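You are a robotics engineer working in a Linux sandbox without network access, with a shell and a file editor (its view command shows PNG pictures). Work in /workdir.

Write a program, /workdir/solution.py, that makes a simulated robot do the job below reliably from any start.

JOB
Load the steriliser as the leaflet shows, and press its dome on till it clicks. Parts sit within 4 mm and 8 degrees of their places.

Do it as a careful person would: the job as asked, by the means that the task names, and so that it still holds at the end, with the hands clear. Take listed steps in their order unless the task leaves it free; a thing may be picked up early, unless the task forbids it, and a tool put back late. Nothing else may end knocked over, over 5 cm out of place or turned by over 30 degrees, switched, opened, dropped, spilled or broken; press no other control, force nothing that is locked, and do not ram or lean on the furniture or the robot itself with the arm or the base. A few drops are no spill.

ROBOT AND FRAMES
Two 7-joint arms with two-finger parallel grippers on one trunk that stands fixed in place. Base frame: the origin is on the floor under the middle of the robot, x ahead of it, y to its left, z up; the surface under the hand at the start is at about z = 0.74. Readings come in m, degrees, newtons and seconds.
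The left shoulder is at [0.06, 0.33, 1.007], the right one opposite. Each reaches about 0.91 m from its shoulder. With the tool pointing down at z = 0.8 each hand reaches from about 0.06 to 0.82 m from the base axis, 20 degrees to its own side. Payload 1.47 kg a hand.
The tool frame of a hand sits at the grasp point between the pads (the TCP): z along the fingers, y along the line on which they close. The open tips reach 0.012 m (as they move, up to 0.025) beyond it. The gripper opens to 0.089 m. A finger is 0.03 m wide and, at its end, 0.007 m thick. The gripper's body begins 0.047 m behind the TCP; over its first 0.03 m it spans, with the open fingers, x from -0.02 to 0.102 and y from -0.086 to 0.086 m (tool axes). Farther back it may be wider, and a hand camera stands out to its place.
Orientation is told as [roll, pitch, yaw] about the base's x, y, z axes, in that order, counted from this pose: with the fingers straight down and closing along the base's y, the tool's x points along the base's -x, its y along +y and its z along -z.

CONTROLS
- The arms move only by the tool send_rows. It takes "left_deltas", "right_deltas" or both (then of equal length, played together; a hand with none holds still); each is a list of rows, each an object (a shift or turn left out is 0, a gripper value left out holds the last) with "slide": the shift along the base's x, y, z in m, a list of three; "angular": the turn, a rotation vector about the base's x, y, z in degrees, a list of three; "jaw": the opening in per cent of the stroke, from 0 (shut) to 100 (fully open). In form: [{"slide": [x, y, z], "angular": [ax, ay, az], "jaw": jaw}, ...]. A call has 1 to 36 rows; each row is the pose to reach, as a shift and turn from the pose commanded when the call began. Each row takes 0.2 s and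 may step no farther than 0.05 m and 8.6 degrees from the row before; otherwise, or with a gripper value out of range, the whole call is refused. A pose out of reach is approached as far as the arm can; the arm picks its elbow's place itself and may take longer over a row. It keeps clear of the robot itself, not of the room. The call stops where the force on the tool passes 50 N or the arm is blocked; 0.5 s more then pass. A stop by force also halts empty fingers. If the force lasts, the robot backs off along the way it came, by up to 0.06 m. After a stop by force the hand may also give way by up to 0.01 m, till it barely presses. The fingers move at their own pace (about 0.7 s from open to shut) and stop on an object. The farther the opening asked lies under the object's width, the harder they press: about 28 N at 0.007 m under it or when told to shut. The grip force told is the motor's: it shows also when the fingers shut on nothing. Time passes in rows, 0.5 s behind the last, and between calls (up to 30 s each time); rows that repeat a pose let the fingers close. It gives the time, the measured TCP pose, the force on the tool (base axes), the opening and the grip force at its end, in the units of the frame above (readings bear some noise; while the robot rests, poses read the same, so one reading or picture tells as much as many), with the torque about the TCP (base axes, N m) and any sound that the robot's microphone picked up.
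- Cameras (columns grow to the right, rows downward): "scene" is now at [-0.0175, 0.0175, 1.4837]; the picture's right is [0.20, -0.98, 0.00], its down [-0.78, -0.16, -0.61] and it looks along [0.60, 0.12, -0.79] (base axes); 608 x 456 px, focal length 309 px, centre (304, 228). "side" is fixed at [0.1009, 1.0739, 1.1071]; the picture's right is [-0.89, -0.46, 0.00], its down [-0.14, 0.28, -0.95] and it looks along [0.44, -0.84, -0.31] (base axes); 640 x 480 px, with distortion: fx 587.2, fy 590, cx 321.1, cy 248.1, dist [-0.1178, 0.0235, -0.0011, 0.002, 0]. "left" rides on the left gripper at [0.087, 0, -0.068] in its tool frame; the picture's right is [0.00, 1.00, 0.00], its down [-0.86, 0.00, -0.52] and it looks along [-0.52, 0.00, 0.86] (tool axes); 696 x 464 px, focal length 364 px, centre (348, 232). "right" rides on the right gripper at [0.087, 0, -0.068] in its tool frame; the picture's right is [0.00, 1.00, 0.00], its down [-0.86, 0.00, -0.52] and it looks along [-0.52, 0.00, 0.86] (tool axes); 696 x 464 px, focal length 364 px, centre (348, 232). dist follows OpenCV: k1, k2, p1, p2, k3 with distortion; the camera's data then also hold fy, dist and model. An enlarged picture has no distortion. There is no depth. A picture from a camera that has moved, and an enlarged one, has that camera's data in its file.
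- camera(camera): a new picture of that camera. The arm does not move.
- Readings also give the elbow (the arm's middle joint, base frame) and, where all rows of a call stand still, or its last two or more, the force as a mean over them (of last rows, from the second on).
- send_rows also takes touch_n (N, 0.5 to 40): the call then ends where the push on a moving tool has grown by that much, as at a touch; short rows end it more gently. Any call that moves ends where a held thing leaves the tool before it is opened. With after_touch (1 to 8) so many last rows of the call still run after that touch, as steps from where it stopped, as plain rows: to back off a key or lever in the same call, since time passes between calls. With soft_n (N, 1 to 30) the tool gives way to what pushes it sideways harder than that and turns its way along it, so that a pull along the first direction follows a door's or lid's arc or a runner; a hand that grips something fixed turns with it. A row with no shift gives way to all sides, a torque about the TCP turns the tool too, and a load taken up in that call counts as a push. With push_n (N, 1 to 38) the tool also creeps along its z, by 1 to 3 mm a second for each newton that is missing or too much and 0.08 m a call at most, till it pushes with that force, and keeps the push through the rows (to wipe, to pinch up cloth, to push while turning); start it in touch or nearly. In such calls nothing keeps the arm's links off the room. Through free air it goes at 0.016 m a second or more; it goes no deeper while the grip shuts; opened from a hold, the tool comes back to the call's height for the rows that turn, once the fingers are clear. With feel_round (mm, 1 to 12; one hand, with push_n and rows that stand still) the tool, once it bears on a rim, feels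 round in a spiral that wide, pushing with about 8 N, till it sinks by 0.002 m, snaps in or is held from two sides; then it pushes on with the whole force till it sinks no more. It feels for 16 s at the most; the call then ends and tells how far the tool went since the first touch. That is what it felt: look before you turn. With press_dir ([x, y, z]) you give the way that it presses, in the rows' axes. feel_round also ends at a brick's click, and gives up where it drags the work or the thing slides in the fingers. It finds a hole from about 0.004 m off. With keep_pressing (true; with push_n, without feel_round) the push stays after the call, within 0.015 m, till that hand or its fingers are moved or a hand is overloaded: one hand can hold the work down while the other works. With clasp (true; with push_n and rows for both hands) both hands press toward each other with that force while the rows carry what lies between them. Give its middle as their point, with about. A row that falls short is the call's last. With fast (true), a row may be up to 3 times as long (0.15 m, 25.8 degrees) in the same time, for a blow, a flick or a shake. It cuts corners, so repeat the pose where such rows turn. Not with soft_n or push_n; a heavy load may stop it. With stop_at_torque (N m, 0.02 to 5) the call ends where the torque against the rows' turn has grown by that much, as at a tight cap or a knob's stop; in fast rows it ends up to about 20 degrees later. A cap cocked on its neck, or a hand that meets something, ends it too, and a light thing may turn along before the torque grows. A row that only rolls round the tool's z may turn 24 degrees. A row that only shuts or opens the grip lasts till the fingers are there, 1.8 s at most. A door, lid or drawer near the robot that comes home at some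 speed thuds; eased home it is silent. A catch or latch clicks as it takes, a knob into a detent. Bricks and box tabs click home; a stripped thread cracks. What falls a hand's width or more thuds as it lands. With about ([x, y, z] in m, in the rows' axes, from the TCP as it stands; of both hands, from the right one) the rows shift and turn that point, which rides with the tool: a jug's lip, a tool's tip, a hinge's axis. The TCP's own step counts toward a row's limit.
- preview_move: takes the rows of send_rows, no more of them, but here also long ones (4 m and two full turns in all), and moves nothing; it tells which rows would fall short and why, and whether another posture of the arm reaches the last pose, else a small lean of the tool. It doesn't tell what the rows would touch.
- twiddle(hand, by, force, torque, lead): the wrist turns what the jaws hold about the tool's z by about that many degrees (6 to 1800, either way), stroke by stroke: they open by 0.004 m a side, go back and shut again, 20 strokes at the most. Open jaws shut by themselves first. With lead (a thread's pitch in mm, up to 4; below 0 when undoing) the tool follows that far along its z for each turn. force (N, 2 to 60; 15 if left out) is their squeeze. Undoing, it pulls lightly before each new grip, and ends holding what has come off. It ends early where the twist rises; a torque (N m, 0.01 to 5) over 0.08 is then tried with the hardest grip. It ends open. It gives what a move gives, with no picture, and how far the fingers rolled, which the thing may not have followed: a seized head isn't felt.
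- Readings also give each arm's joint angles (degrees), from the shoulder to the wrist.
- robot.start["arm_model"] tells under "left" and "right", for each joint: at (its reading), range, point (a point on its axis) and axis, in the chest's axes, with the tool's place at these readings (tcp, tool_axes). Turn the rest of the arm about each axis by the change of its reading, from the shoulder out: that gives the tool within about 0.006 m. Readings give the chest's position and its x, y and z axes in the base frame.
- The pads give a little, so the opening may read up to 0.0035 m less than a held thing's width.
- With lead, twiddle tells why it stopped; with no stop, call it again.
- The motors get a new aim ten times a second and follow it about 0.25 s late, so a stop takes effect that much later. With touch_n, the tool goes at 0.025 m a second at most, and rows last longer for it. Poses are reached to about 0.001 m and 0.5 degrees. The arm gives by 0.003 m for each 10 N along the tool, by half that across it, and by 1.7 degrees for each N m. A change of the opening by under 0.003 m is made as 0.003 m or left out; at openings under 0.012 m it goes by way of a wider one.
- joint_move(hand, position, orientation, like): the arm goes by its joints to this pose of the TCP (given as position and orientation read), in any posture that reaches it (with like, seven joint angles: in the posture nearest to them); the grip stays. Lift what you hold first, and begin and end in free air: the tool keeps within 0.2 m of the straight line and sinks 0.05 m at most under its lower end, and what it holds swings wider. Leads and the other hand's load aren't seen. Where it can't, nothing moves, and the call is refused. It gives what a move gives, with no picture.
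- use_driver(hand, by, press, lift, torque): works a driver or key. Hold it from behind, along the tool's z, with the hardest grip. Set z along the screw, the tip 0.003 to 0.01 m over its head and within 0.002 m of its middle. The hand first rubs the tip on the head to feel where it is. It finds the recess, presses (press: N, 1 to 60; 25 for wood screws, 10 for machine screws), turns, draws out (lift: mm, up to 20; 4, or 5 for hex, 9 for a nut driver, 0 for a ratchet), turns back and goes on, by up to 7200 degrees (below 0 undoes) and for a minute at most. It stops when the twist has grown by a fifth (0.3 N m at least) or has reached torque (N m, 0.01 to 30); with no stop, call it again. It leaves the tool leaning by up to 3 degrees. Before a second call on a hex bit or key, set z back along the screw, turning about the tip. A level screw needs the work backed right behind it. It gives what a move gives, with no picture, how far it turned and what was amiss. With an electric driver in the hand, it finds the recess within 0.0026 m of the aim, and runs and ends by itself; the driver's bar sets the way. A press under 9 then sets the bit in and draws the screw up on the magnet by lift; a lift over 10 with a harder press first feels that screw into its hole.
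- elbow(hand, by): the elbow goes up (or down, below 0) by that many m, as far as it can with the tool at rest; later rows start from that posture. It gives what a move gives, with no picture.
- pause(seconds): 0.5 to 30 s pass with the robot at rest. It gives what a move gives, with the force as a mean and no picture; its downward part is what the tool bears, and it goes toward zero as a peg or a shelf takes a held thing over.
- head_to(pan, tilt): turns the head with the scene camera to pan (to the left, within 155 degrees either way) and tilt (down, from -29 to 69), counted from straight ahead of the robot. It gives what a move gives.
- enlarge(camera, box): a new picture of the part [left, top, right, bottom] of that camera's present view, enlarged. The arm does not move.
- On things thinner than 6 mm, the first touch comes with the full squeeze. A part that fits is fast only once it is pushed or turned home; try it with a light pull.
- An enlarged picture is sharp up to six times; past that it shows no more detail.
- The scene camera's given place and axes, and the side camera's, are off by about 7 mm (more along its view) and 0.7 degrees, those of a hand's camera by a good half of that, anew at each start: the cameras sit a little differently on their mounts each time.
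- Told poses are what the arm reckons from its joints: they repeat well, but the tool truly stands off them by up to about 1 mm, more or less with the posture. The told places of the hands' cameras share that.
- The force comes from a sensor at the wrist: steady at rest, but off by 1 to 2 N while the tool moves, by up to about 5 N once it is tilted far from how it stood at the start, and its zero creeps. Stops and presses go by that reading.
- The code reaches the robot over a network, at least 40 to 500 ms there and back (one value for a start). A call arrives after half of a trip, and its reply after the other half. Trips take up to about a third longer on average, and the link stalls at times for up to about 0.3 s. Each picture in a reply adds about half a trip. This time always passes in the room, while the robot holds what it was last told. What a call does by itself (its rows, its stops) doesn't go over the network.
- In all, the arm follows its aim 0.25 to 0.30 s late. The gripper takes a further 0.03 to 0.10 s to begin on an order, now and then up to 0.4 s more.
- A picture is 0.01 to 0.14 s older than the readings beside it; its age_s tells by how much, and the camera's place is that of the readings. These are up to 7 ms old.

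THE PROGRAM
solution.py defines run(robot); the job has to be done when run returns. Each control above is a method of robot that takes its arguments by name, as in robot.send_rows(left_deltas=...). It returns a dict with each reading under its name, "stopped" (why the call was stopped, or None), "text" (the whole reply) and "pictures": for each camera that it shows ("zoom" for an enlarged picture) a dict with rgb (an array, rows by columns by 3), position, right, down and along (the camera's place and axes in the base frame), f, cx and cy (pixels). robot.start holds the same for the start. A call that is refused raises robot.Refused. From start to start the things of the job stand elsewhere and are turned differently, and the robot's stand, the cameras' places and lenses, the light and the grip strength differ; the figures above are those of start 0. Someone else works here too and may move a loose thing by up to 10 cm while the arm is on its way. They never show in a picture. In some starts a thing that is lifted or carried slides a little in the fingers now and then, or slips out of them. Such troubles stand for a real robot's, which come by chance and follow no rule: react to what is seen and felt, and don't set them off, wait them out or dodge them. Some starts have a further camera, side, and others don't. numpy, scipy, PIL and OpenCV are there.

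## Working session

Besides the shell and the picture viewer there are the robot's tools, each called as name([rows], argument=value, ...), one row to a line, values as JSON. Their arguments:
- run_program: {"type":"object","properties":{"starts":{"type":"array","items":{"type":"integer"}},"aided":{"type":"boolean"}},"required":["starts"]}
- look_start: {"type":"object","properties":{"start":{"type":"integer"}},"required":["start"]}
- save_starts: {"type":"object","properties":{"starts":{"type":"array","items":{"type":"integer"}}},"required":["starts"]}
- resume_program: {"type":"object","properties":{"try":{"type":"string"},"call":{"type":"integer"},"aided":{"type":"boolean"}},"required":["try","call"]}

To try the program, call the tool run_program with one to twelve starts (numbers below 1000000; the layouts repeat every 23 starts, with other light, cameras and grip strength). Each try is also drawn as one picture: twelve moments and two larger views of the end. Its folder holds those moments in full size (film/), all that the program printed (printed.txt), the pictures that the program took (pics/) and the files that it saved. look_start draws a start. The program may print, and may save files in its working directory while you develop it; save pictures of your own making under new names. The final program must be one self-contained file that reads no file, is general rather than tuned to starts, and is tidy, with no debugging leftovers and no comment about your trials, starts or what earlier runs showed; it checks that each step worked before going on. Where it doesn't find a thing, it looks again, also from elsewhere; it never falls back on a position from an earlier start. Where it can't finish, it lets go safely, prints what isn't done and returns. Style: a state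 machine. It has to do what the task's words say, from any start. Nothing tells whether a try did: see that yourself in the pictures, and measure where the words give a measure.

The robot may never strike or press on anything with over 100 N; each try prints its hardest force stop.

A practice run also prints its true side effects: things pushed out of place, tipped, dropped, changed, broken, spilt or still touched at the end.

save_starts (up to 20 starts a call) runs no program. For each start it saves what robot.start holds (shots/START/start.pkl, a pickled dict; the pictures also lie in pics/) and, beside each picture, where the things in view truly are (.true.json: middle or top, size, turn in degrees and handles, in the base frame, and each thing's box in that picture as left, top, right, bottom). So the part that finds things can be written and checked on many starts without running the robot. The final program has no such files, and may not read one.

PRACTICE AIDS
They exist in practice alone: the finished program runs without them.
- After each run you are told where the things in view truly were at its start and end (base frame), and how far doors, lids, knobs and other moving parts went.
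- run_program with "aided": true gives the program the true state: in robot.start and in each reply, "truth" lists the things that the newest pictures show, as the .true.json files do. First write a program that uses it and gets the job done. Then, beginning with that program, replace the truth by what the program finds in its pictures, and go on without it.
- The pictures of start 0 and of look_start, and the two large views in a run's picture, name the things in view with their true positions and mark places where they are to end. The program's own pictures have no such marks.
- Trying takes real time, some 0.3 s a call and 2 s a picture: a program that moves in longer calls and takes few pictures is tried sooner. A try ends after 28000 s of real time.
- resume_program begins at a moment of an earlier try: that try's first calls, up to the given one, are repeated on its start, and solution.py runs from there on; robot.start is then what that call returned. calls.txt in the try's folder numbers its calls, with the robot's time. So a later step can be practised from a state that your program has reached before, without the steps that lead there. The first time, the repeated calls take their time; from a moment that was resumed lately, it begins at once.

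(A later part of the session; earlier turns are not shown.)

```bash
cd /workdir && ls -la . src tools tmp runs | head -150 && cat build.sh
```

```text
.:
total 56
drwxr-xr-x  9 agent agent 4096 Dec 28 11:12 .
drwxr-xr-x 22 root  root  4096 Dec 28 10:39 ..
-rwxr-xr-x  1 agent agent  279 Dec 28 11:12 build.sh
-rw-r--r--  1 agent agent 2361 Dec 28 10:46 explib.py
drwxr-xr-x  2 agent agent 4096 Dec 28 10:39 pics
drwxr-xr-x 14 agent agent 4096 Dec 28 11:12 runs
drwxr-xr-x 22 agent agent 4096 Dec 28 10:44 shots
-rw-r--r--  1 agent agent 5450 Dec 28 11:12 solution.py
drwxr-xr-x  2 agent agent 4096 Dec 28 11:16 src
drwxr-xr-x  3 agent agent 4096 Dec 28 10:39 start0
drwxr-xr-x  2 agent agent 4096 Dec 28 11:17 tmp
drwxr-xr-x  2 agent agent 4096 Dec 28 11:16 tools

runs:
total 56
drwxr-xr-x 14 agent agent 4096 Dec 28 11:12 .
drwxr-xr-x  9 agent agent 4096 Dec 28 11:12 ..
drwxr-xr-x  4 agent agent 4096 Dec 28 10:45 002_start0
drwxr-xr-x  4 agent agent 4096 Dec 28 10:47 003_start0
drwxr-xr-x  4 agent agent 4096 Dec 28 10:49 004_start0
drwxr-xr-x  4 agent agent 4096 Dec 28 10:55 005_start5
drwxr-xr-x  4 agent agent 4096 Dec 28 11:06 006_start4
drwxr-xr-x  4 agent agent 4096 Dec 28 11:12 007_start1
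drwxr-xr-x  4 agent agent 4096 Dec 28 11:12 007_start12
drwxr-xr-x  4 agent agent 4096 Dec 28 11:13 007_start15
drwxr-xr-x  4 agent agent 4096 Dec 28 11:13 007_start2
drwxr-xr-x  4 agent agent 4096 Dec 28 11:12 007_start4
drwxr-xr-x  4 agent agent 4096 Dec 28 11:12 007_start6
drwxr-xr-x  4 agent agent 4096 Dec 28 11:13 007_start9

src:
total 60
drwxr-xr-x 2 agent agent  4096 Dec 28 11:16 .
drwxr-xr-x 9 agent agent  4096 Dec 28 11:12 ..
-rw-r--r-- 1 agent agent  2976 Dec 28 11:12 10_geometry.py
-rw-r--r-- 1 agent agent  9207 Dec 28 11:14 20_shapes.py
-rw-r--r-- 1 agent agent  1264 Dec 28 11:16 25_gripper.py
-rw-r--r-- 1 agent agent 15777 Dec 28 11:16 30_vision.py
-rw-r--r-- 1 agent agent 12973 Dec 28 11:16 35_search.py

tmp:
total 6128
drwxr-xr-x 2 agent agent    4096 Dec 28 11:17 .
drwxr-xr-x 9 agent agent    4096 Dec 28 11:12 ..
-rw-r--r-- 1 agent agent     232 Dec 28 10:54 he004.npy
-rw-r--r-- 1 agent agent 2534400 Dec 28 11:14 m.png
-rw-r--r-- 1 agent agent 1961572 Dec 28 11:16 s12.png
-rw-r--r-- 1 agent agent 1754799 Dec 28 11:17 s6.png
-rw-r--r-- 1 agent agent    1488 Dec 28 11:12 surv.py
-rw-r--r-- 1 agent agent    2231 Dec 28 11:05 tour.py

tools:
total 32
drwxr-xr-x 2 agent agent 4096 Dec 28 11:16 .
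drwxr-xr-x 9 agent agent 4096 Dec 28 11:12 ..
-rw-r--r-- 1 agent agent 2504 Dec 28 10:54 calib0.py
-rw-r--r-- 1 agent agent 1345 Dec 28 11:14 chroma.py
-rw-r--r-- 1 agent agent  663 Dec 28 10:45 list_starts.py
-rw-r--r-- 1 agent agent  639 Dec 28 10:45 mont.py
-rw-r--r-- 1 agent agent 1293 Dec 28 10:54 rect.py
-rw-r--r-- 1 agent agent 3442 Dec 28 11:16 test_survey.py
#!/bin/bash
cd /workdir; out=solution.py; : > $out
for f in src/[0-9]*.py "$@"; do cat $f >> $out; printf '\n\n' >> $out; done
python3 - <<'PY'
s=open('/workdir/solution.py').read().rstrip('\n')+'\n'; open('/workdir/solution.py','w').write(s); compile(s,'solution.py','exec')
PY
```

```bash
cd /workdir && cat src/10_geometry.py src/20_shapes.py src/25_gripper.py
```

```text
"""Load a bottle steriliser as its leaflet shows and press the dome home.

The hand cameras find every thing by fitting its shape to coloured edges. A planner picks the hand,
the grasp and the tool poses that are in reach and clear of the other things; a part that cannot go
to its place in one move is first set down on the table, nearer or more upright. Each part is
measured again in the fingers before it is put in, and checked in its place afterwards.
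"""
from dataclasses import dataclass, field, replace

import cv2
import numpy as np
from scipy.spatial.transform import Rotation

MM = 0.001
TABLE = 0.74
UP = np.array([0.0, 0.0, 1.0])


# ---------------------------------------------------------------- geometry

def unit(v):
    return v / np.maximum(np.linalg.norm(v, axis=-1, keepdims=True), 1e-12)


def dot(a, b):
    return np.sum(a * b, axis=-1)


def turn(vector):
    return Rotation.from_rotvec(vector).as_matrix()


def heading(angle):
    return np.stack([np.cos(angle), np.sin(angle), np.zeros_like(angle, dtype=float)], axis=-1)


def bearing(v):
    return np.arctan2(v[..., 1], v[..., 0])


def wrap(angle):
    return (angle + np.pi) % (2 * np.pi) - np.pi


def angle_between(a, b):
    return np.degrees(np.arccos(np.clip(dot(unit(a), unit(b)), -1, 1)))


def swing(a, b):
    """The shortest rotation vector that takes direction a to direction b."""
    normal = np.cross(a, b)
    size = np.linalg.norm(normal)
    return normal / size * np.arctan2(size, a @ b) if size > 1e-9 else np.array([np.pi * (a @ b < 0), 0, 0])


@dataclass(frozen=True)
class Pose:
    p: np.ndarray
    R: np.ndarray

    @staticmethod
    def along(p, axis):
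        return Pose(np.asarray(p, float), turn(swing(UP, unit(np.asarray(axis, float)))))

    @staticmethod
    def flat(x, y, z, yaw=0.0):
        return Pose(np.array([x, y, z], float), turn(yaw * UP))

    @property
    def axis(self):
        return self.R[:, 2]

    def __mul__(self, other):
        return Pose(self.p + self.R @ other.p, self.R @ other.R)

    def inverse(self):
        return Pose(-self.p @ self.R, self.R.T)

    def apply(self, points):
        return points @ self.R.T + self.p

    def local(self, points):
        return (points - self.p) @ self.R

    def moved(self, shift):
        return Pose(self.p + shift, self.R)

    def turned(self, vector, centre):
        R = turn(vector)
        return Pose(centre + R @ (self.p - centre), R @ self.R)


def tool_axes(azimuth, tilt):
    """Tool axes with the camera on the side of the azimuth and the fingers leaning that way by tilt."""
    side = heading(azimuth)
    x = np.cos(tilt) * side + np.sin(tilt) * UP
    z = np.sin(tilt) * side - np.cos(tilt) * UP
    return np.stack([x, np.cross(z, x), z], axis=-1)


def lean_and_azimuth(R):
    """Splits tool axes into a lean from straight down (a rotation vector) and a turn about the vertical."""
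    lean = swing(-UP, R[:, 2])
    return lean, bearing(turn(-lean) @ R[:, 0])
# ---------------------------------------------------------------- shapes of the things

PURPLE, PINK, AMBER, GREEN, WHITE, CLEAR, NOTHING = range(7)


class Lathe:
    """A body of revolution about its z axis, from runs of (colour, radius, height, radius, height, ...) in mm."""
    CELL = 0.5 * MM
    BORDER = 0.05

    def __init__(self, *runs):
        corners, colours = [], []
        for colour, *values in runs:
            for corner in zip(values[::2], values[1::2]):
                corners.append(corner)
                colours.append(colour)
        self.outline = np.array(corners, float) * MM
        self.colours = np.array(colours[1:])
        self.radius, self.height = self.outline.max(axis=0)
        self.size = np.hypot(self.radius, self.height / 2)
        self.middle = self.height / 2 * UP
        self.field = self._distance_field()

    def _distance_field(self):
        r, z = np.meshgrid(np.arange(0, self.radius + self.BORDER, self.CELL),
                           np.arange(-self.BORDER, self.height + self.BORDER, self.CELL), indexing="ij")
        distance, inside = np.full(r.shape, np.inf), np.zeros(r.shape, bool)
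        for (r0, z0), (r1, z1) in zip(self.outline[:-1], self.outline[1:]):
            t = np.clip(((r - r0) * (r1 - r0) + (z - z0) * (z1 - z0)) / ((r1 - r0) ** 2 + (z1 - z0) ** 2), 0, 1)
            distance = np.minimum(distance, np.hypot(r - r0 - t * (r1 - r0), z - z0 - t * (z1 - z0)))
            if z0 != z1:
                inside ^= ((z0 > z) != (z1 > z)) & (r < r0 + (z - z0) * (r1 - r0) / (z1 - z0))
        return np.where(inside, -distance, distance).astype(np.float32)

    def distance(self, points):
        """Signed distance from the surface; no more than BORDER is told."""
        r = np.rint(np.hypot(points[..., 0], points[..., 1]) / self.CELL).astype(int)
        z = np.rint((points[..., 2] + self.BORDER) / self.CELL).astype(int)
        return self.field[np.minimum(r, self.field.shape[0] - 1), np.clip(z, 0, self.field.shape[1] - 1)]

    def cast(self, eye, rays):
        """The colour that each ray from the eye meets first, and how far along the ray."""
        (r0, z0), (r1, z1) = self.outline[:-1].T, self.outline[1:].T
        rise = np.where(z1 == z0, 1e-6, z1 - z0)
        slope = (r1 - r0) / rise
        radius, growth = r0 + slope * (eye[2] - z0), slope * rays[:, 2:]
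        a = dot(rays[:, :2], rays[:, :2])[:, None] - growth ** 2
        b = (rays[:, :2] @ eye[:2])[:, None] - radius * growth
        c = eye[:2] @ eye[:2] - radius ** 2
        with np.errstate(invalid="ignore", divide="ignore"):
            root = np.sqrt(b * b - a * c)
            t = np.stack([(-b - root) / a, (-b + root) / a])
            share = (eye[2] + t * rays[:, 2:] - z0) / rise
            t = np.where((share >= 0) & (share <= 1) & (t > 0), t, np.inf).min(axis=0)
        nearest = t.min(axis=1)
        return np.where(np.isfinite(nearest), self.colours[t.argmin(axis=1)], NOTHING), nearest

    def edges(self, eye):
        """Points on the borders of the coloured areas seen from the eye, their outward normals and colours."""
        points, tangents = [], []
        for r, z in self.outline[self.outline[:, 0] > 0]:
            around = np.linspace(0, 2 * np.pi, int(np.clip(r / MM * 3, 16, 90)), endpoint=False)
            points.append(r * heading(around) + z * UP)
            tangents.append(heading(around + np.pi / 2))
        for (r0, z0), (r1, z1) in zip(self.outline[:-1], self.outline[1:]):
            if abs(z1 - z0) < 3 * MM:
                continue
            cosine = (r0 + (r1 - r0) / (z1 - z0) * (eye[2] - z0)) / max(np.hypot(*eye[:2]), 1e-9)
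            if abs(cosine) < 1:
                for side in heading(bearing(eye) + np.arccos(cosine) * np.array([-1, 1])):
                    low, high = r0 * side + z0 * UP, r1 * side + z1 * UP
                    line = np.linspace(low, high, int(abs(z1 - z0) / (2.5 * MM)) + 2)[1:-1]
                    points.append(line)
                    tangents.append(np.broadcast_to(high - low, line.shape))
        points = np.concatenate(points)
        normals = unit(np.cross(points - eye, np.concatenate(tangents)))
        ahead, behind = (self.cast(eye, points + side * 0.1 * MM * normals - eye)[0] for side in (1, -1))
        colours = np.minimum(ahead, behind)
        keep = (ahead != behind) & (colours <= WHITE)
        normals[ahead < behind] *= -1
        return points[keep], normals[keep], colours[keep]

    def surface(self, spacing):
        """Points spread over the surface."""
        rings = []
        for a, b in zip(self.outline[:-1], self.outline[1:]):
            for r, z in np.linspace(a, b, int(np.linalg.norm(b - a) / spacing) + 1, endpoint=False):
                around = np.linspace(0, 2 * np.pi, int(2 * np.pi * r / spacing) + 4, endpoint=False)
                rings.append(r * heading(around) + z * UP)
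        return np.concatenate(rings)

    def lowest(self, axis):
        """Height of the lowest point over the body's origin when its axis points that way."""
        level = np.hypot(axis[..., 0], axis[..., 1])[..., None]
        return np.min(self.outline[:, 1] * axis[..., 2:] - self.outline[:, 0] * level, axis=-1)


class Block:
    """A box between two corners, in mm."""

    def __init__(self, low, high):
        self.low, self.high = np.array(low, float) * MM, np.array(high, float) * MM
        self.middle, self.half = (self.low + self.high) / 2, (self.high - self.low) / 2
        self.size = np.linalg.norm(self.half)

    def distance(self, points):
        beyond = np.abs(points - self.middle) - self.half
        return np.linalg.norm(np.maximum(beyond, 0), axis=-1) + np.minimum(beyond.max(axis=-1), 0)

    def surface(self, spacing):
        ticks = [np.linspace(a, b, int(np.ceil((b - a) / spacing)) + 1) for a, b in zip(self.low, self.high)]
        grid = np.stack(np.meshgrid(*ticks), axis=-1).reshape(-1, 3)
        return grid[self.distance(grid) > -1e-6]

    def hides(self, eye, points):
        """Which of the points lie behind the box, seen from the eye."""
        with np.errstate(divide="ignore", invalid="ignore"):
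            ends = (np.stack([self.low, self.high])[:, None] - eye) / (points - eye)
        enter, leave = ends.min(axis=0).max(axis=-1), ends.max(axis=0).min(axis=-1)
        return (enter < leave) & (enter < 1) & (leave > 0)


COLLAR = Lathe((PURPLE, 17.5, 0, 21, 0, 21, 18, 19.8, 19.5, 12.3, 19.5), (CLEAR, 12.3, 16.5, 17.5, 16.5, 17.5, 0))
TEAT = Lathe((AMBER, 0, 0, 17.5, 0, 17.5, 2, 12.7, 2.2, 12.7, 15.5, 5.2, 26, 5.2, 30, 5.7, 34, 3.8, 37.2, 0, 38))
SOOTHER = Lathe((AMBER, 0, 0, 4, 0, 6.7, 8, 5, 18, 5, 24), (PINK, 12, 24, 20, 27, 20, 29, 18, 30.3, 9.3, 31),
                (WHITE, 9.3, 42, 7, 45, 0, 45))
BOTTLE = Lathe((CLEAR, 0, 0, 16.5, 0, 16.5, 12, 24.5, 22, 24.5, 27), (PURPLE, 24.5, 41.5), (CLEAR, 24.5, 92.5),
               (PURPLE, 24.5, 107), (CLEAR, 23.5, 110, 20, 112, 0, 112))
DOME = Lathe((CLEAR, 0, 125, 80, 122, 96, 112, 101, 100, 109.5, 0), (GREEN, 111.5, 0, 111.5, 11),
             (CLEAR, 110, 11.5, 103, 100, 98, 114, 81, 124.5, 14, 128), (GREEN, 14, 141, 18, 143, 18, 155, 15, 158, 0, 158))
RACK = Lathe((GREEN, 0, 0, 103, 0, 103, 4, 9, 4, 9, 63, 12, 66, 12, 76, 10, 78, 0, 78))
BASE = Lathe((CLEAR, 0, 0, 104, 0, 116, 26, 117, 42), (WHITE, 115, 42, 112.5, 30, 107, 30, 104, 19, 97, 19, 90, 3, 0, 3))
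CONE_PEG = Lathe((GREEN, 0, 0, 13.2, 0, 13.2, 17, 6, 34, 0, 34))
STEP_PEG = Lathe((GREEN, 0, 0, 11.2, 0, 11.2, 21.5, 8.3, 24.5, 8.3, 31, 4, 37.5, 0, 37.5))
TUBE = Lathe((GREEN, 8, 0, 12, 0, 12, 34.5, 10, 34.5, 8, 31.5, 8, 0))
BOARD_PEG = Lathe((WHITE, 0, 0, 13.2, 0, 13.2, 40, 0, 40))

STATIONS = [CONE_PEG, STEP_PEG, CONE_PEG, STEP_PEG, CONE_PEG, TUBE, STEP_PEG, TUBE]
STATION_SPOTS = 70 * MM * heading(np.radians(45) * np.arange(8))
RACK_HOLES = np.concatenate([r * MM * heading(np.radians(22.5 + 45 * np.arange(8))) for r in (30, 42, 92)]) + 4 * MM * UP
RACK_LEDGE, DOME_LEDGE, BOARD_TOP = 19 * MM, 30 * MM, 9.5 * MM
CARD_SLOPE = np.radians(53.5)
CARD = Pose(np.zeros(3), turn([0, np.pi / 2 - CARD_SLOPE, 0]))


@dataclass(frozen=True, eq=False)
class Kind:
    name: str
    count: int
    shape: object
    fittings: tuple = ()


def fittings_at(shapes, spots):
    return tuple((shape, Pose.flat(*spot)) for shape, spot in zip(shapes, spots))


collar_kind = Kind("collar", 3, COLLAR)
teat_kind = Kind("teat", 3, TEAT)
soother_kind = Kind("soother", 2, SOOTHER)
bottle_kind = Kind("bottle", 3, BOTTLE)
dome_kind = Kind("dome", 1, DOME)
rack_kind = Kind("rack", 1, RACK, fittings_at(STATIONS, STATION_SPOTS))
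base_kind = Kind("base", 1, BASE)
board_kind = Kind("board", 1, Block((-32, -195, 0), (32, 195, 9.5)),
                  fittings_at([BOARD_PEG] * 5, [(0, y * MM, 0) for y in (-166, -83, 0, 83, 166)]))
leaflet_kind = Kind("leaflet", 1, Block((0, -210, 0), (190, 210, 5)), ((Block((0, -210, 0), (5, 210, 330)), CARD),))


@dataclass(eq=False)
class Thing:
    kind: Kind
    pose: Pose

    @property
    def middle(self):
        return self.pose.apply(self.kind.shape.middle)

    def bodies(self):
        return [(self.kind.shape, self.pose)] + [(shape, self.pose * pose) for shape, pose in self.kind.fittings]
# ---------------------------------------------------------------- shape of the gripper

STROKE = 88.7 * MM
PAD_LENGTH, PAD_HALF = 40 * MM, 15.5 * MM
CAMERA_SPOT = np.array([0.087, 0.0, -0.068])
CAMERA_VIEW = np.array([-0.5176, 0.0, 0.8556])


def fingertip(width):
    """How far the tips stand beyond the tool's origin at this opening: each finger swings on a 55 mm link."""
    return np.sqrt((55 * MM) ** 2 - (width / 2 - 8.9 * MM) ** 2) - 30.04 * MM


def finger_blocks(width):
    """Pad, finger back, knuckle and outer link of both fingers, in tool axes."""
    y, z = width / 2 / MM, fingertip(width) / MM
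    blocks = []
    for half, near, far, back, front in ((15.5, 0, 7, 40, 0), (8, 7, 13.5, 40, 8.5), (14, 0, 20, 70, 39),
                                         (7, 15, 33, 80, 48), (7, 30, 50 - y / 7, 92, 60)):
        blocks.append(Block((-half, y + near, z - back), (half, y + far, z - front)))
        blocks.append(Block((-half, -y - far, z - back), (half, -y - near, z - front)))
    return blocks


HAND_BLOCKS = [Block((-24, -51, -95), (24, 51, -47)), Block((-36, -48, -165), (36, 48, -95)),
               Block((-62, -18, -128), (-30, 18, -79)), Block((72, -16, -102), (109, 16, -64)),
               Block((30, -7, -130), (80, 7, -92))]
```

```bash
cd /workdir && cat src/30_vision.py
```

```text
# ---------------------------------------------------------------- pictures

# For each colour, the mix of red, green and blue that is high on it and low on all the others.
CHANNELS = np.array([[0, -1, 1], [1, -1.3, 0.3], [0.5, 0.5, -1], [-0.75, 1, -0.25], [0.33, 0.34, 0.33]], np.float32)
HUES = {PURPLE: (36, 95, 0.16), PINK: (-8, 33, 0.24), AMBER: (-80, -28, 0.30), GREEN: (-178, -120, 0.17)}


class Mount:
    """What is known of one camera: how it truly sits against its told place, and how it shows the table."""

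    def __init__(self):
        self.error = np.zeros(6)
        self.grey = None


class View:
    """One picture of a hand's camera, with the tool pose and the opening at which it was taken."""

    def __init__(self, picture, mount, tool, width):
        axes = np.column_stack([picture["right"], picture["down"], picture["along"]])
        self.told = Pose(np.array(picture["position"], float), Rotation.from_matrix(axes).as_matrix())
        self.focal, self.centre = picture["f"], np.array([picture["cx"], picture["cy"]]) - 0.5
        self.mount, self.tool, self.fingers = mount, tool, finger_blocks(width)
        rgb = np.asarray(picture["rgb"], np.float32)
        self.height, self.width = rgb.shape[:2]
        if mount.grey is None:
            mount.grey = self._table_colour(rgb)
        self.image = rgb / mount.grey
        self.labels = self._labels()
        self.open = self._outside_fingers()

    @property
    def camera(self):
        return self.told * Pose(self.mount.error[:3], turn(self.mount.error[3:]))

    def project(self, points):
        seen = self.camera.local(points)
        return self.centre + self.focal * seen[..., :2] / np.maximum(seen[..., 2:], 1e-3)

    def rays(self, pixels):
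        flat = (np.asarray(pixels, float) - self.centre) / self.focal
        return unit(np.concatenate([flat, np.ones_like(flat[..., :1])], axis=-1) @ self.camera.R.T)

    def at_height(self, pixels, height):
        eye, rays = self.camera.p, self.rays(pixels)
        return eye + rays * ((height - eye[2]) / np.minimum(rays[..., 2], -1e-3))[..., None]

    def shows(self, points, border=3):
        """Which of the points are in the picture and not behind a finger."""
        pixels = self.project(points)
        inside = np.all((pixels > border) & (pixels < np.array([self.width, self.height]) - 1 - border), axis=-1)
        eye, points = self.tool.local(self.camera.p), self.tool.local(points)
        return inside & ~np.any([block.hides(eye, points) for block in self.fingers], axis=0)

    def sample(self, pixels):
        pixels = pixels.astype(np.float32)
        return cv2.remap(self.image, pixels[..., 0], pixels[..., 1], cv2.INTER_LINEAR, borderMode=cv2.BORDER_REPLICATE)

    def index(self, pixels):
        """Rows and columns of the pixels, those outside put on the picture's frame."""
        pixels = np.clip(np.rint(pixels), 0, [self.width - 1, self.height - 1]).astype(int)
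        return pixels[..., 1], pixels[..., 0]

    def _table_colour(self, rgb):
        x, y = np.meshgrid(np.arange(0.5, 0.9, 0.005), np.arange(-0.4, 0.65, 0.005))
        points = np.column_stack([x.ravel(), y.ravel(), np.full(x.size, TABLE)])
        colours = cv2.blur(rgb, (5, 5))[self.index(self.project(points[self.shows(points)]))] + 1
        code = np.log(np.column_stack([colours[:, 1] ** 0.3, colours[:, 0] / colours[:, 1], colours[:, 2] / colours[:, 1]]))
        near = np.linalg.norm(code[::20, None] - code, axis=-1) < 0.05
        dark = colours[::20, 1] < np.percentile(colours[:, 1], 70)
        return np.median(colours[near[np.argmax(near.sum(axis=1) * dark)]], axis=0)

    def _labels(self):
        image = cv2.GaussianBlur(self.image, (0, 0), 0.7)
        light = image.mean(axis=2)
        red, blue = image[..., 0] - image[..., 1], image[..., 2] - image[..., 1]
        hue, strength = np.degrees(np.arctan2(blue, red)), np.hypot(red, blue) / (light + 0.25)
        labels = np.where((light > 1.45) & (strength < 0.2), WHITE, NOTHING).astype(np.uint8)
        for colour, (low, high, least) in HUES.items():
            labels[(hue > low) & (hue < high) & (strength > least)] = colour
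        return labels

    def _outside_fingers(self):
        mask = np.zeros((self.height, self.width), np.uint8)
        for block in self.fingers:
            corners = np.clip(self.project(self.tool.apply(block.surface(1.0))), -5000, 5000)
            cv2.fillConvexPoly(mask, cv2.convexHull(corners.astype(np.int32)), 1)
        mask = cv2.dilate(mask, np.ones((9, 9), np.uint8))
        mask[[0, -1]] = mask[:, [0, -1]] = 1
        return mask == 0

    def blobs(self, mask, least):
        """Middles and areas, in pixels, of the connected parts of a mask."""
        _, _, stats, middles = cv2.connectedComponentsWithStats(mask.astype(np.uint8))
        keep = stats[1:, cv2.CC_STAT_AREA] >= least
        return middles[1:][keep], stats[1:, cv2.CC_STAT_AREA][keep]

    def holes(self, plate):
        """Pixels at the middles of the round holes that this picture shows in a green plate at that pose."""
        distance = np.linalg.norm(plate.p - self.camera.p)
        size = int(np.clip(9 * MM * self.focal / distance, 5, 61)) | 1
        green = cv2.GaussianBlur(self.image @ CHANNELS[GREEN], (0, 0), 0.7)
        around = cv2.morphologyEx(green, cv2.MORPH_CLOSE, cv2.getStructuringElement(cv2.MORPH_ELLIPSE, (size, size)))
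        depth = np.where(around > 0.2, 1 - green / np.maximum(around, 0.2), 0)
        count, parts = cv2.connectedComponents((depth > 0.33).astype(np.uint8))
        rows, columns = np.nonzero(parts)
        part, weight = parts[rows, columns], np.minimum(depth[rows, columns], 0.7) - 0.25
        total = np.maximum(np.bincount(part, weight, count), 1e-9)
        middles = np.column_stack([np.bincount(part, weight * c, count) / total for c in (columns, rows)])[1:]
        rays = self.rays(middles)
        slant = np.abs(rays @ plate.axis)
        reach = abs((plate.p - self.camera.p) @ plate.axis) / np.maximum(slant, 0.05)
        area = np.bincount(part, minlength=count)[1:] * (reach / self.focal) ** 2 * (rays @ self.camera.axis) ** 3
        radius = np.sqrt(area / np.maximum(slant, 0.05) / np.pi)
        return middles[(radius > 1.9 * MM) & (radius < 4 * MM)]


# ---------------------------------------------------------------- measuring poses

@dataclass
class Marks:
    """Points of a thing, each found to lie a gap off its expected place, across the line of sight."""
    points: np.ndarray
    normals: np.ndarray
    gaps: np.ndarray
    sought: int


def edge_marks(thing, view, reach):
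    """Looks along each expected colour border for the true one, up to reach away."""
    eye = view.camera.p
    points, normals, colours = thing.kind.shape.edges(thing.pose.local(eye))
    points, normals = thing.pose.apply(points), normals @ thing.pose.R.T
    keep = view.shows(points + 0.7 * MM * normals) & view.shows(points - 0.7 * MM * normals)
    if thing.kind is not base_kind:
        keep &= colours != WHITE
    points, normals, colours = points[keep], normals[keep], colours[keep]
    if not len(points):
        return Marks(points, normals, np.zeros(0), 0)
    step = max(0.5 * view.camera.local(thing.middle)[2] / view.focal, 0.12 * MM)
    half = int(np.ceil(reach / step)) + 4
    offsets = step * np.arange(-half, half + 1)
    pixels = view.project(points[:, None] + offsets[:, None] * normals[:, None])
    profile = dot(view.sample(pixels), CHANNELS[colours][:, None])
    inner = (profile[:, :-6] + profile[:, 1:-5] + profile[:, 2:-4]) / 3
    outer = (profile[:, 4:-2] + profile[:, 5:-1] + profile[:, 6:]) / 3
    drop = inner - outer
    right_colour = view.labels[view.index(pixels[:, :-6])] == colours[:, None]
    steep = outer < np.where(colours == WHITE, 0.88, 0.62)[:, None] * inner
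    peak = (drop[:, 1:-1] >= drop[:, :-2]) & (drop[:, 1:-1] > drop[:, 2:])
    merit = (drop * right_colour * steep)[:, 1:-1] * peak * np.exp(-0.5 * (offsets[4:-4] / reach) ** 2)
    found = np.nonzero(merit.max(axis=1) > 0.04)[0]
    best = merit[found].argmax(axis=1)
    before, at, after = (drop[found, best + k] for k in range(3))
    gaps = offsets[best + 4] + 0.5 * step * (before - after) / (before - 2 * at + after)
    return Marks(points[found], normals[found], gaps, len(points))


def hole_marks(rack, view, reach, holes):
    """Pairs the rack's holes with those in the picture; each pair gives a mark in two directions."""
    points = rack.pose.apply(RACK_HOLES)
    points = points[view.shows(points)]
    if not len(points) or not len(holes):
        return Marks(points[:0], points[:0], np.zeros(0), 2 * len(points))
    sight = points - view.camera.p
    misses = view.rays(holes) * np.linalg.norm(sight, axis=1)[:, None, None] - sight[:, None]
    misses = misses[np.arange(len(points)), np.linalg.norm(misses, axis=-1).argmin(axis=1)]
    found = np.linalg.norm(misses, axis=1) < reach
    across = unit(np.cross(sight[found], view.camera.R[:, 1]))
    normals = np.concatenate([across, unit(np.cross(sight[found], across))])
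    return Marks(np.tile(points[found], (2, 1)), normals, dot(normals, np.tile(misses[found], (2, 1))), 2 * len(points))


@dataclass
class Guess:
    """A pose and how far it may be off: shifts (mm) and turns (degrees) along and about the given axes."""
    pose: Pose
    shifts: tuple
    turns: tuple
    axes: np.ndarray = field(default_factory=lambda: np.eye(3))

    def terms(self, thing):
        frame = np.kron(np.eye(2), self.axes)
        spread = np.concatenate([np.array(self.shifts) * MM, np.radians(self.turns)])
        information = frame / spread ** 2 @ frame.T
        off = np.concatenate([thing.middle - self.pose.apply(thing.kind.shape.middle),
                              Rotation.from_matrix(thing.pose.R @ self.pose.R.T).as_rotvec()])
        return information, -information @ off


MOUNT_SPREAD = np.array([4 * MM] * 3 + [np.radians(0.6)] * 3)
WIDE, NEAR = (9, 6, 4, 2.5, 1.5, 1.5), (4, 2.5, 1.5, 1.5)


def adjust(guesses, views, reaches=NEAR, mounts=(), by_holes=True):
    """Fits the things (a dict of thing: guess), and the given camera mounts, to the pictures.

    Returns for each thing the share of its expected marks that the pictures bear out.
    """
    things = list(guesses)
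    size = 6 * (len(things) + len(mounts))
    holes = {view: view.holes(thing.pose) for thing in things for view in views if thing.kind is rack_kind and by_holes}
    shares = {}
    for reach in np.array(reaches) * MM:
        rows, gaps, weights, scales = [np.zeros((0, size))], [np.zeros(0)], [np.zeros(0)], [np.zeros(0)]
        information, pull = np.zeros((size, size)), np.zeros(size)
        for i, thing in enumerate(things):
            slot = slice(6 * i, 6 * i + 6)
            information[slot, slot], pull[slot] = guesses[thing].terms(thing)
            borne_out = sought = 0
            for view in views:
                camera = view.camera
                distance = np.linalg.norm(thing.middle - camera.p)
                if distance > 0.75 or camera.local(thing.middle)[2] < 0.03:
                    continue
                noise = 0.15 * MM + 0.25 * distance / view.focal
                if thing.kind is rack_kind and by_holes:
                    marks, worth = hole_marks(thing, view, max(reach, 2.5 * MM), holes[view]), 30
                else:
                    marks, worth = edge_marks(thing, view, reach), 12
                borne_out += np.sum(np.abs(marks.gaps) < 0.4 * MM + 1.5 * noise)
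                sought += marks.sought
                row = np.zeros((len(marks.gaps), size))
                row[:, slot] = np.hstack([marks.normals, np.cross(marks.points - thing.middle, marks.normals)])
                if view.mount in mounts:
                    first = 6 * (len(things) + mounts.index(view.mount))
                    lever = np.cross(marks.points - camera.p, marks.normals)
                    row[:, first:first + 6] = -np.hstack([marks.normals @ camera.R, lever @ camera.R])
                rows.append(row)
                gaps.append(marks.gaps)
                weights.append(np.full(len(row), min(1, worth / max(marks.sought, 1)) / noise ** 2))
                scales.append(np.full(len(row), max(1.5 * noise, 0.3 * reach)))
            shares[thing] = borne_out / max(sought, 12)
        for k, mount in enumerate(mounts, len(things)):
            slot = slice(6 * k, 6 * k + 6)
            information[slot, slot], pull[slot] = np.diag(MOUNT_SPREAD ** -2), -mount.error / MOUNT_SPREAD ** 2
        rows, gaps, weights, scales = map(np.concatenate, (rows, gaps, weights, scales))
        change = np.zeros(size)
        for slack in (3, 1.5, 1, 1):
            trust = weights / (1 + ((gaps - rows @ change) / (slack * scales)) ** 2) ** 2
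            change = np.linalg.solve(information + rows.T * trust @ rows, pull + rows.T * trust @ gaps)
        for thing, step in zip(things, change.reshape(-1, 6)):
            thing.pose = thing.pose.turned(step[3:], thing.middle).moved(step[:3])
        for mount, step in zip(mounts, change.reshape(-1, 6)[len(things):]):
            mount.error = mount.error + step
    return shares


def stood_up(thing, height=None):
    """The thing's pose made exactly upright about its middle, with its foot at that height if one is given."""
    pose = thing.pose.turned(swing(thing.pose.axis, UP), thing.middle)
    return pose if height is None else pose.moved((height - pose.p[2]) * UP)


def measure(thing, views, reaches=NEAR):
    """Fits a thing at rest; one that stands nearly upright on the table is taken to stand exactly so."""
    share = adjust({thing: Guess(thing.pose, (10, 10, 6), (15, 15, 15))}, views, reaches)[thing]
    if angle_between(thing.pose.axis, UP) < (6 if thing.kind is bottle_kind else 10):
        upright = Thing(thing.kind, stood_up(thing))
        on_table = abs(upright.pose.p[2] - TABLE) < 3.5 * MM
        guess = Guess(stood_up(thing, TABLE if on_table else None), (10, 10, 0.4 if on_table else 6), (0.1, 0.1, 15))
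        upright_share = adjust({upright: guess}, views)[upright]
        if upright_share > 0.85 * share:
            thing.pose, share = upright.pose, upright_share
    return share


def orient_rack(rack, views):
    """Finds the rack's turn: from its holes up to an eighth of a turn, then from its two dark tubes."""
    plate = rack.pose.moved(4 * MM * UP)
    spots = np.concatenate([view.at_height(view.holes(plate), plate.p[2]) for view in views]) - plate.p
    spots = spots[np.linalg.norm(spots, axis=1) < RACK.radius]
    if len(spots) < 6:
        return 0.0
    yaws = np.radians(np.arange(0, 45, 1.5))
    shifts = MM * np.array([(x, y, 0) for x in range(-8, 9, 2) for y in range(-8, 9, 2)])
    trials = [Pose.flat(*shift, yaw) for yaw in yaws for shift in shifts]
    misses = [np.linalg.norm((trial.apply(RACK_HOLES) - spots[:, None])[..., :2], axis=-1).min(axis=1) for trial in trials]
    best = trials[np.argmax(np.exp(-(np.array(misses) / (2.5 * MM)) ** 2).sum(axis=1))]
    rack.pose = best.moved(rack.pose.p)
    share = adjust({rack: Guess(rack.pose, (10, 10, 2), (1, 1, 10))}, views)[rack]
    mouths = rack.pose.apply(STATION_SPOTS + 34 * MM * UP)
    darkness = np.zeros(8)
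    for view in views:
        seen = view.shows(mouths) & (view.labels[view.index(view.project(mouths))] != AMBER)
        if seen.sum() >= 5:
            light = view.sample(view.project(mouths)[None])[0, :, 1]
            darkness += np.where(seen, 1 - light / np.median(light[seen]), 0)
    tubes = np.array([station is TUBE for station in STATIONS])
    eighths = np.argmax([darkness @ np.roll(tubes, k) for k in range(8)])
    rack.pose = rack.pose.turned(np.radians(45 * eighths) * rack.pose.axis, rack.pose.p)
    return share
```

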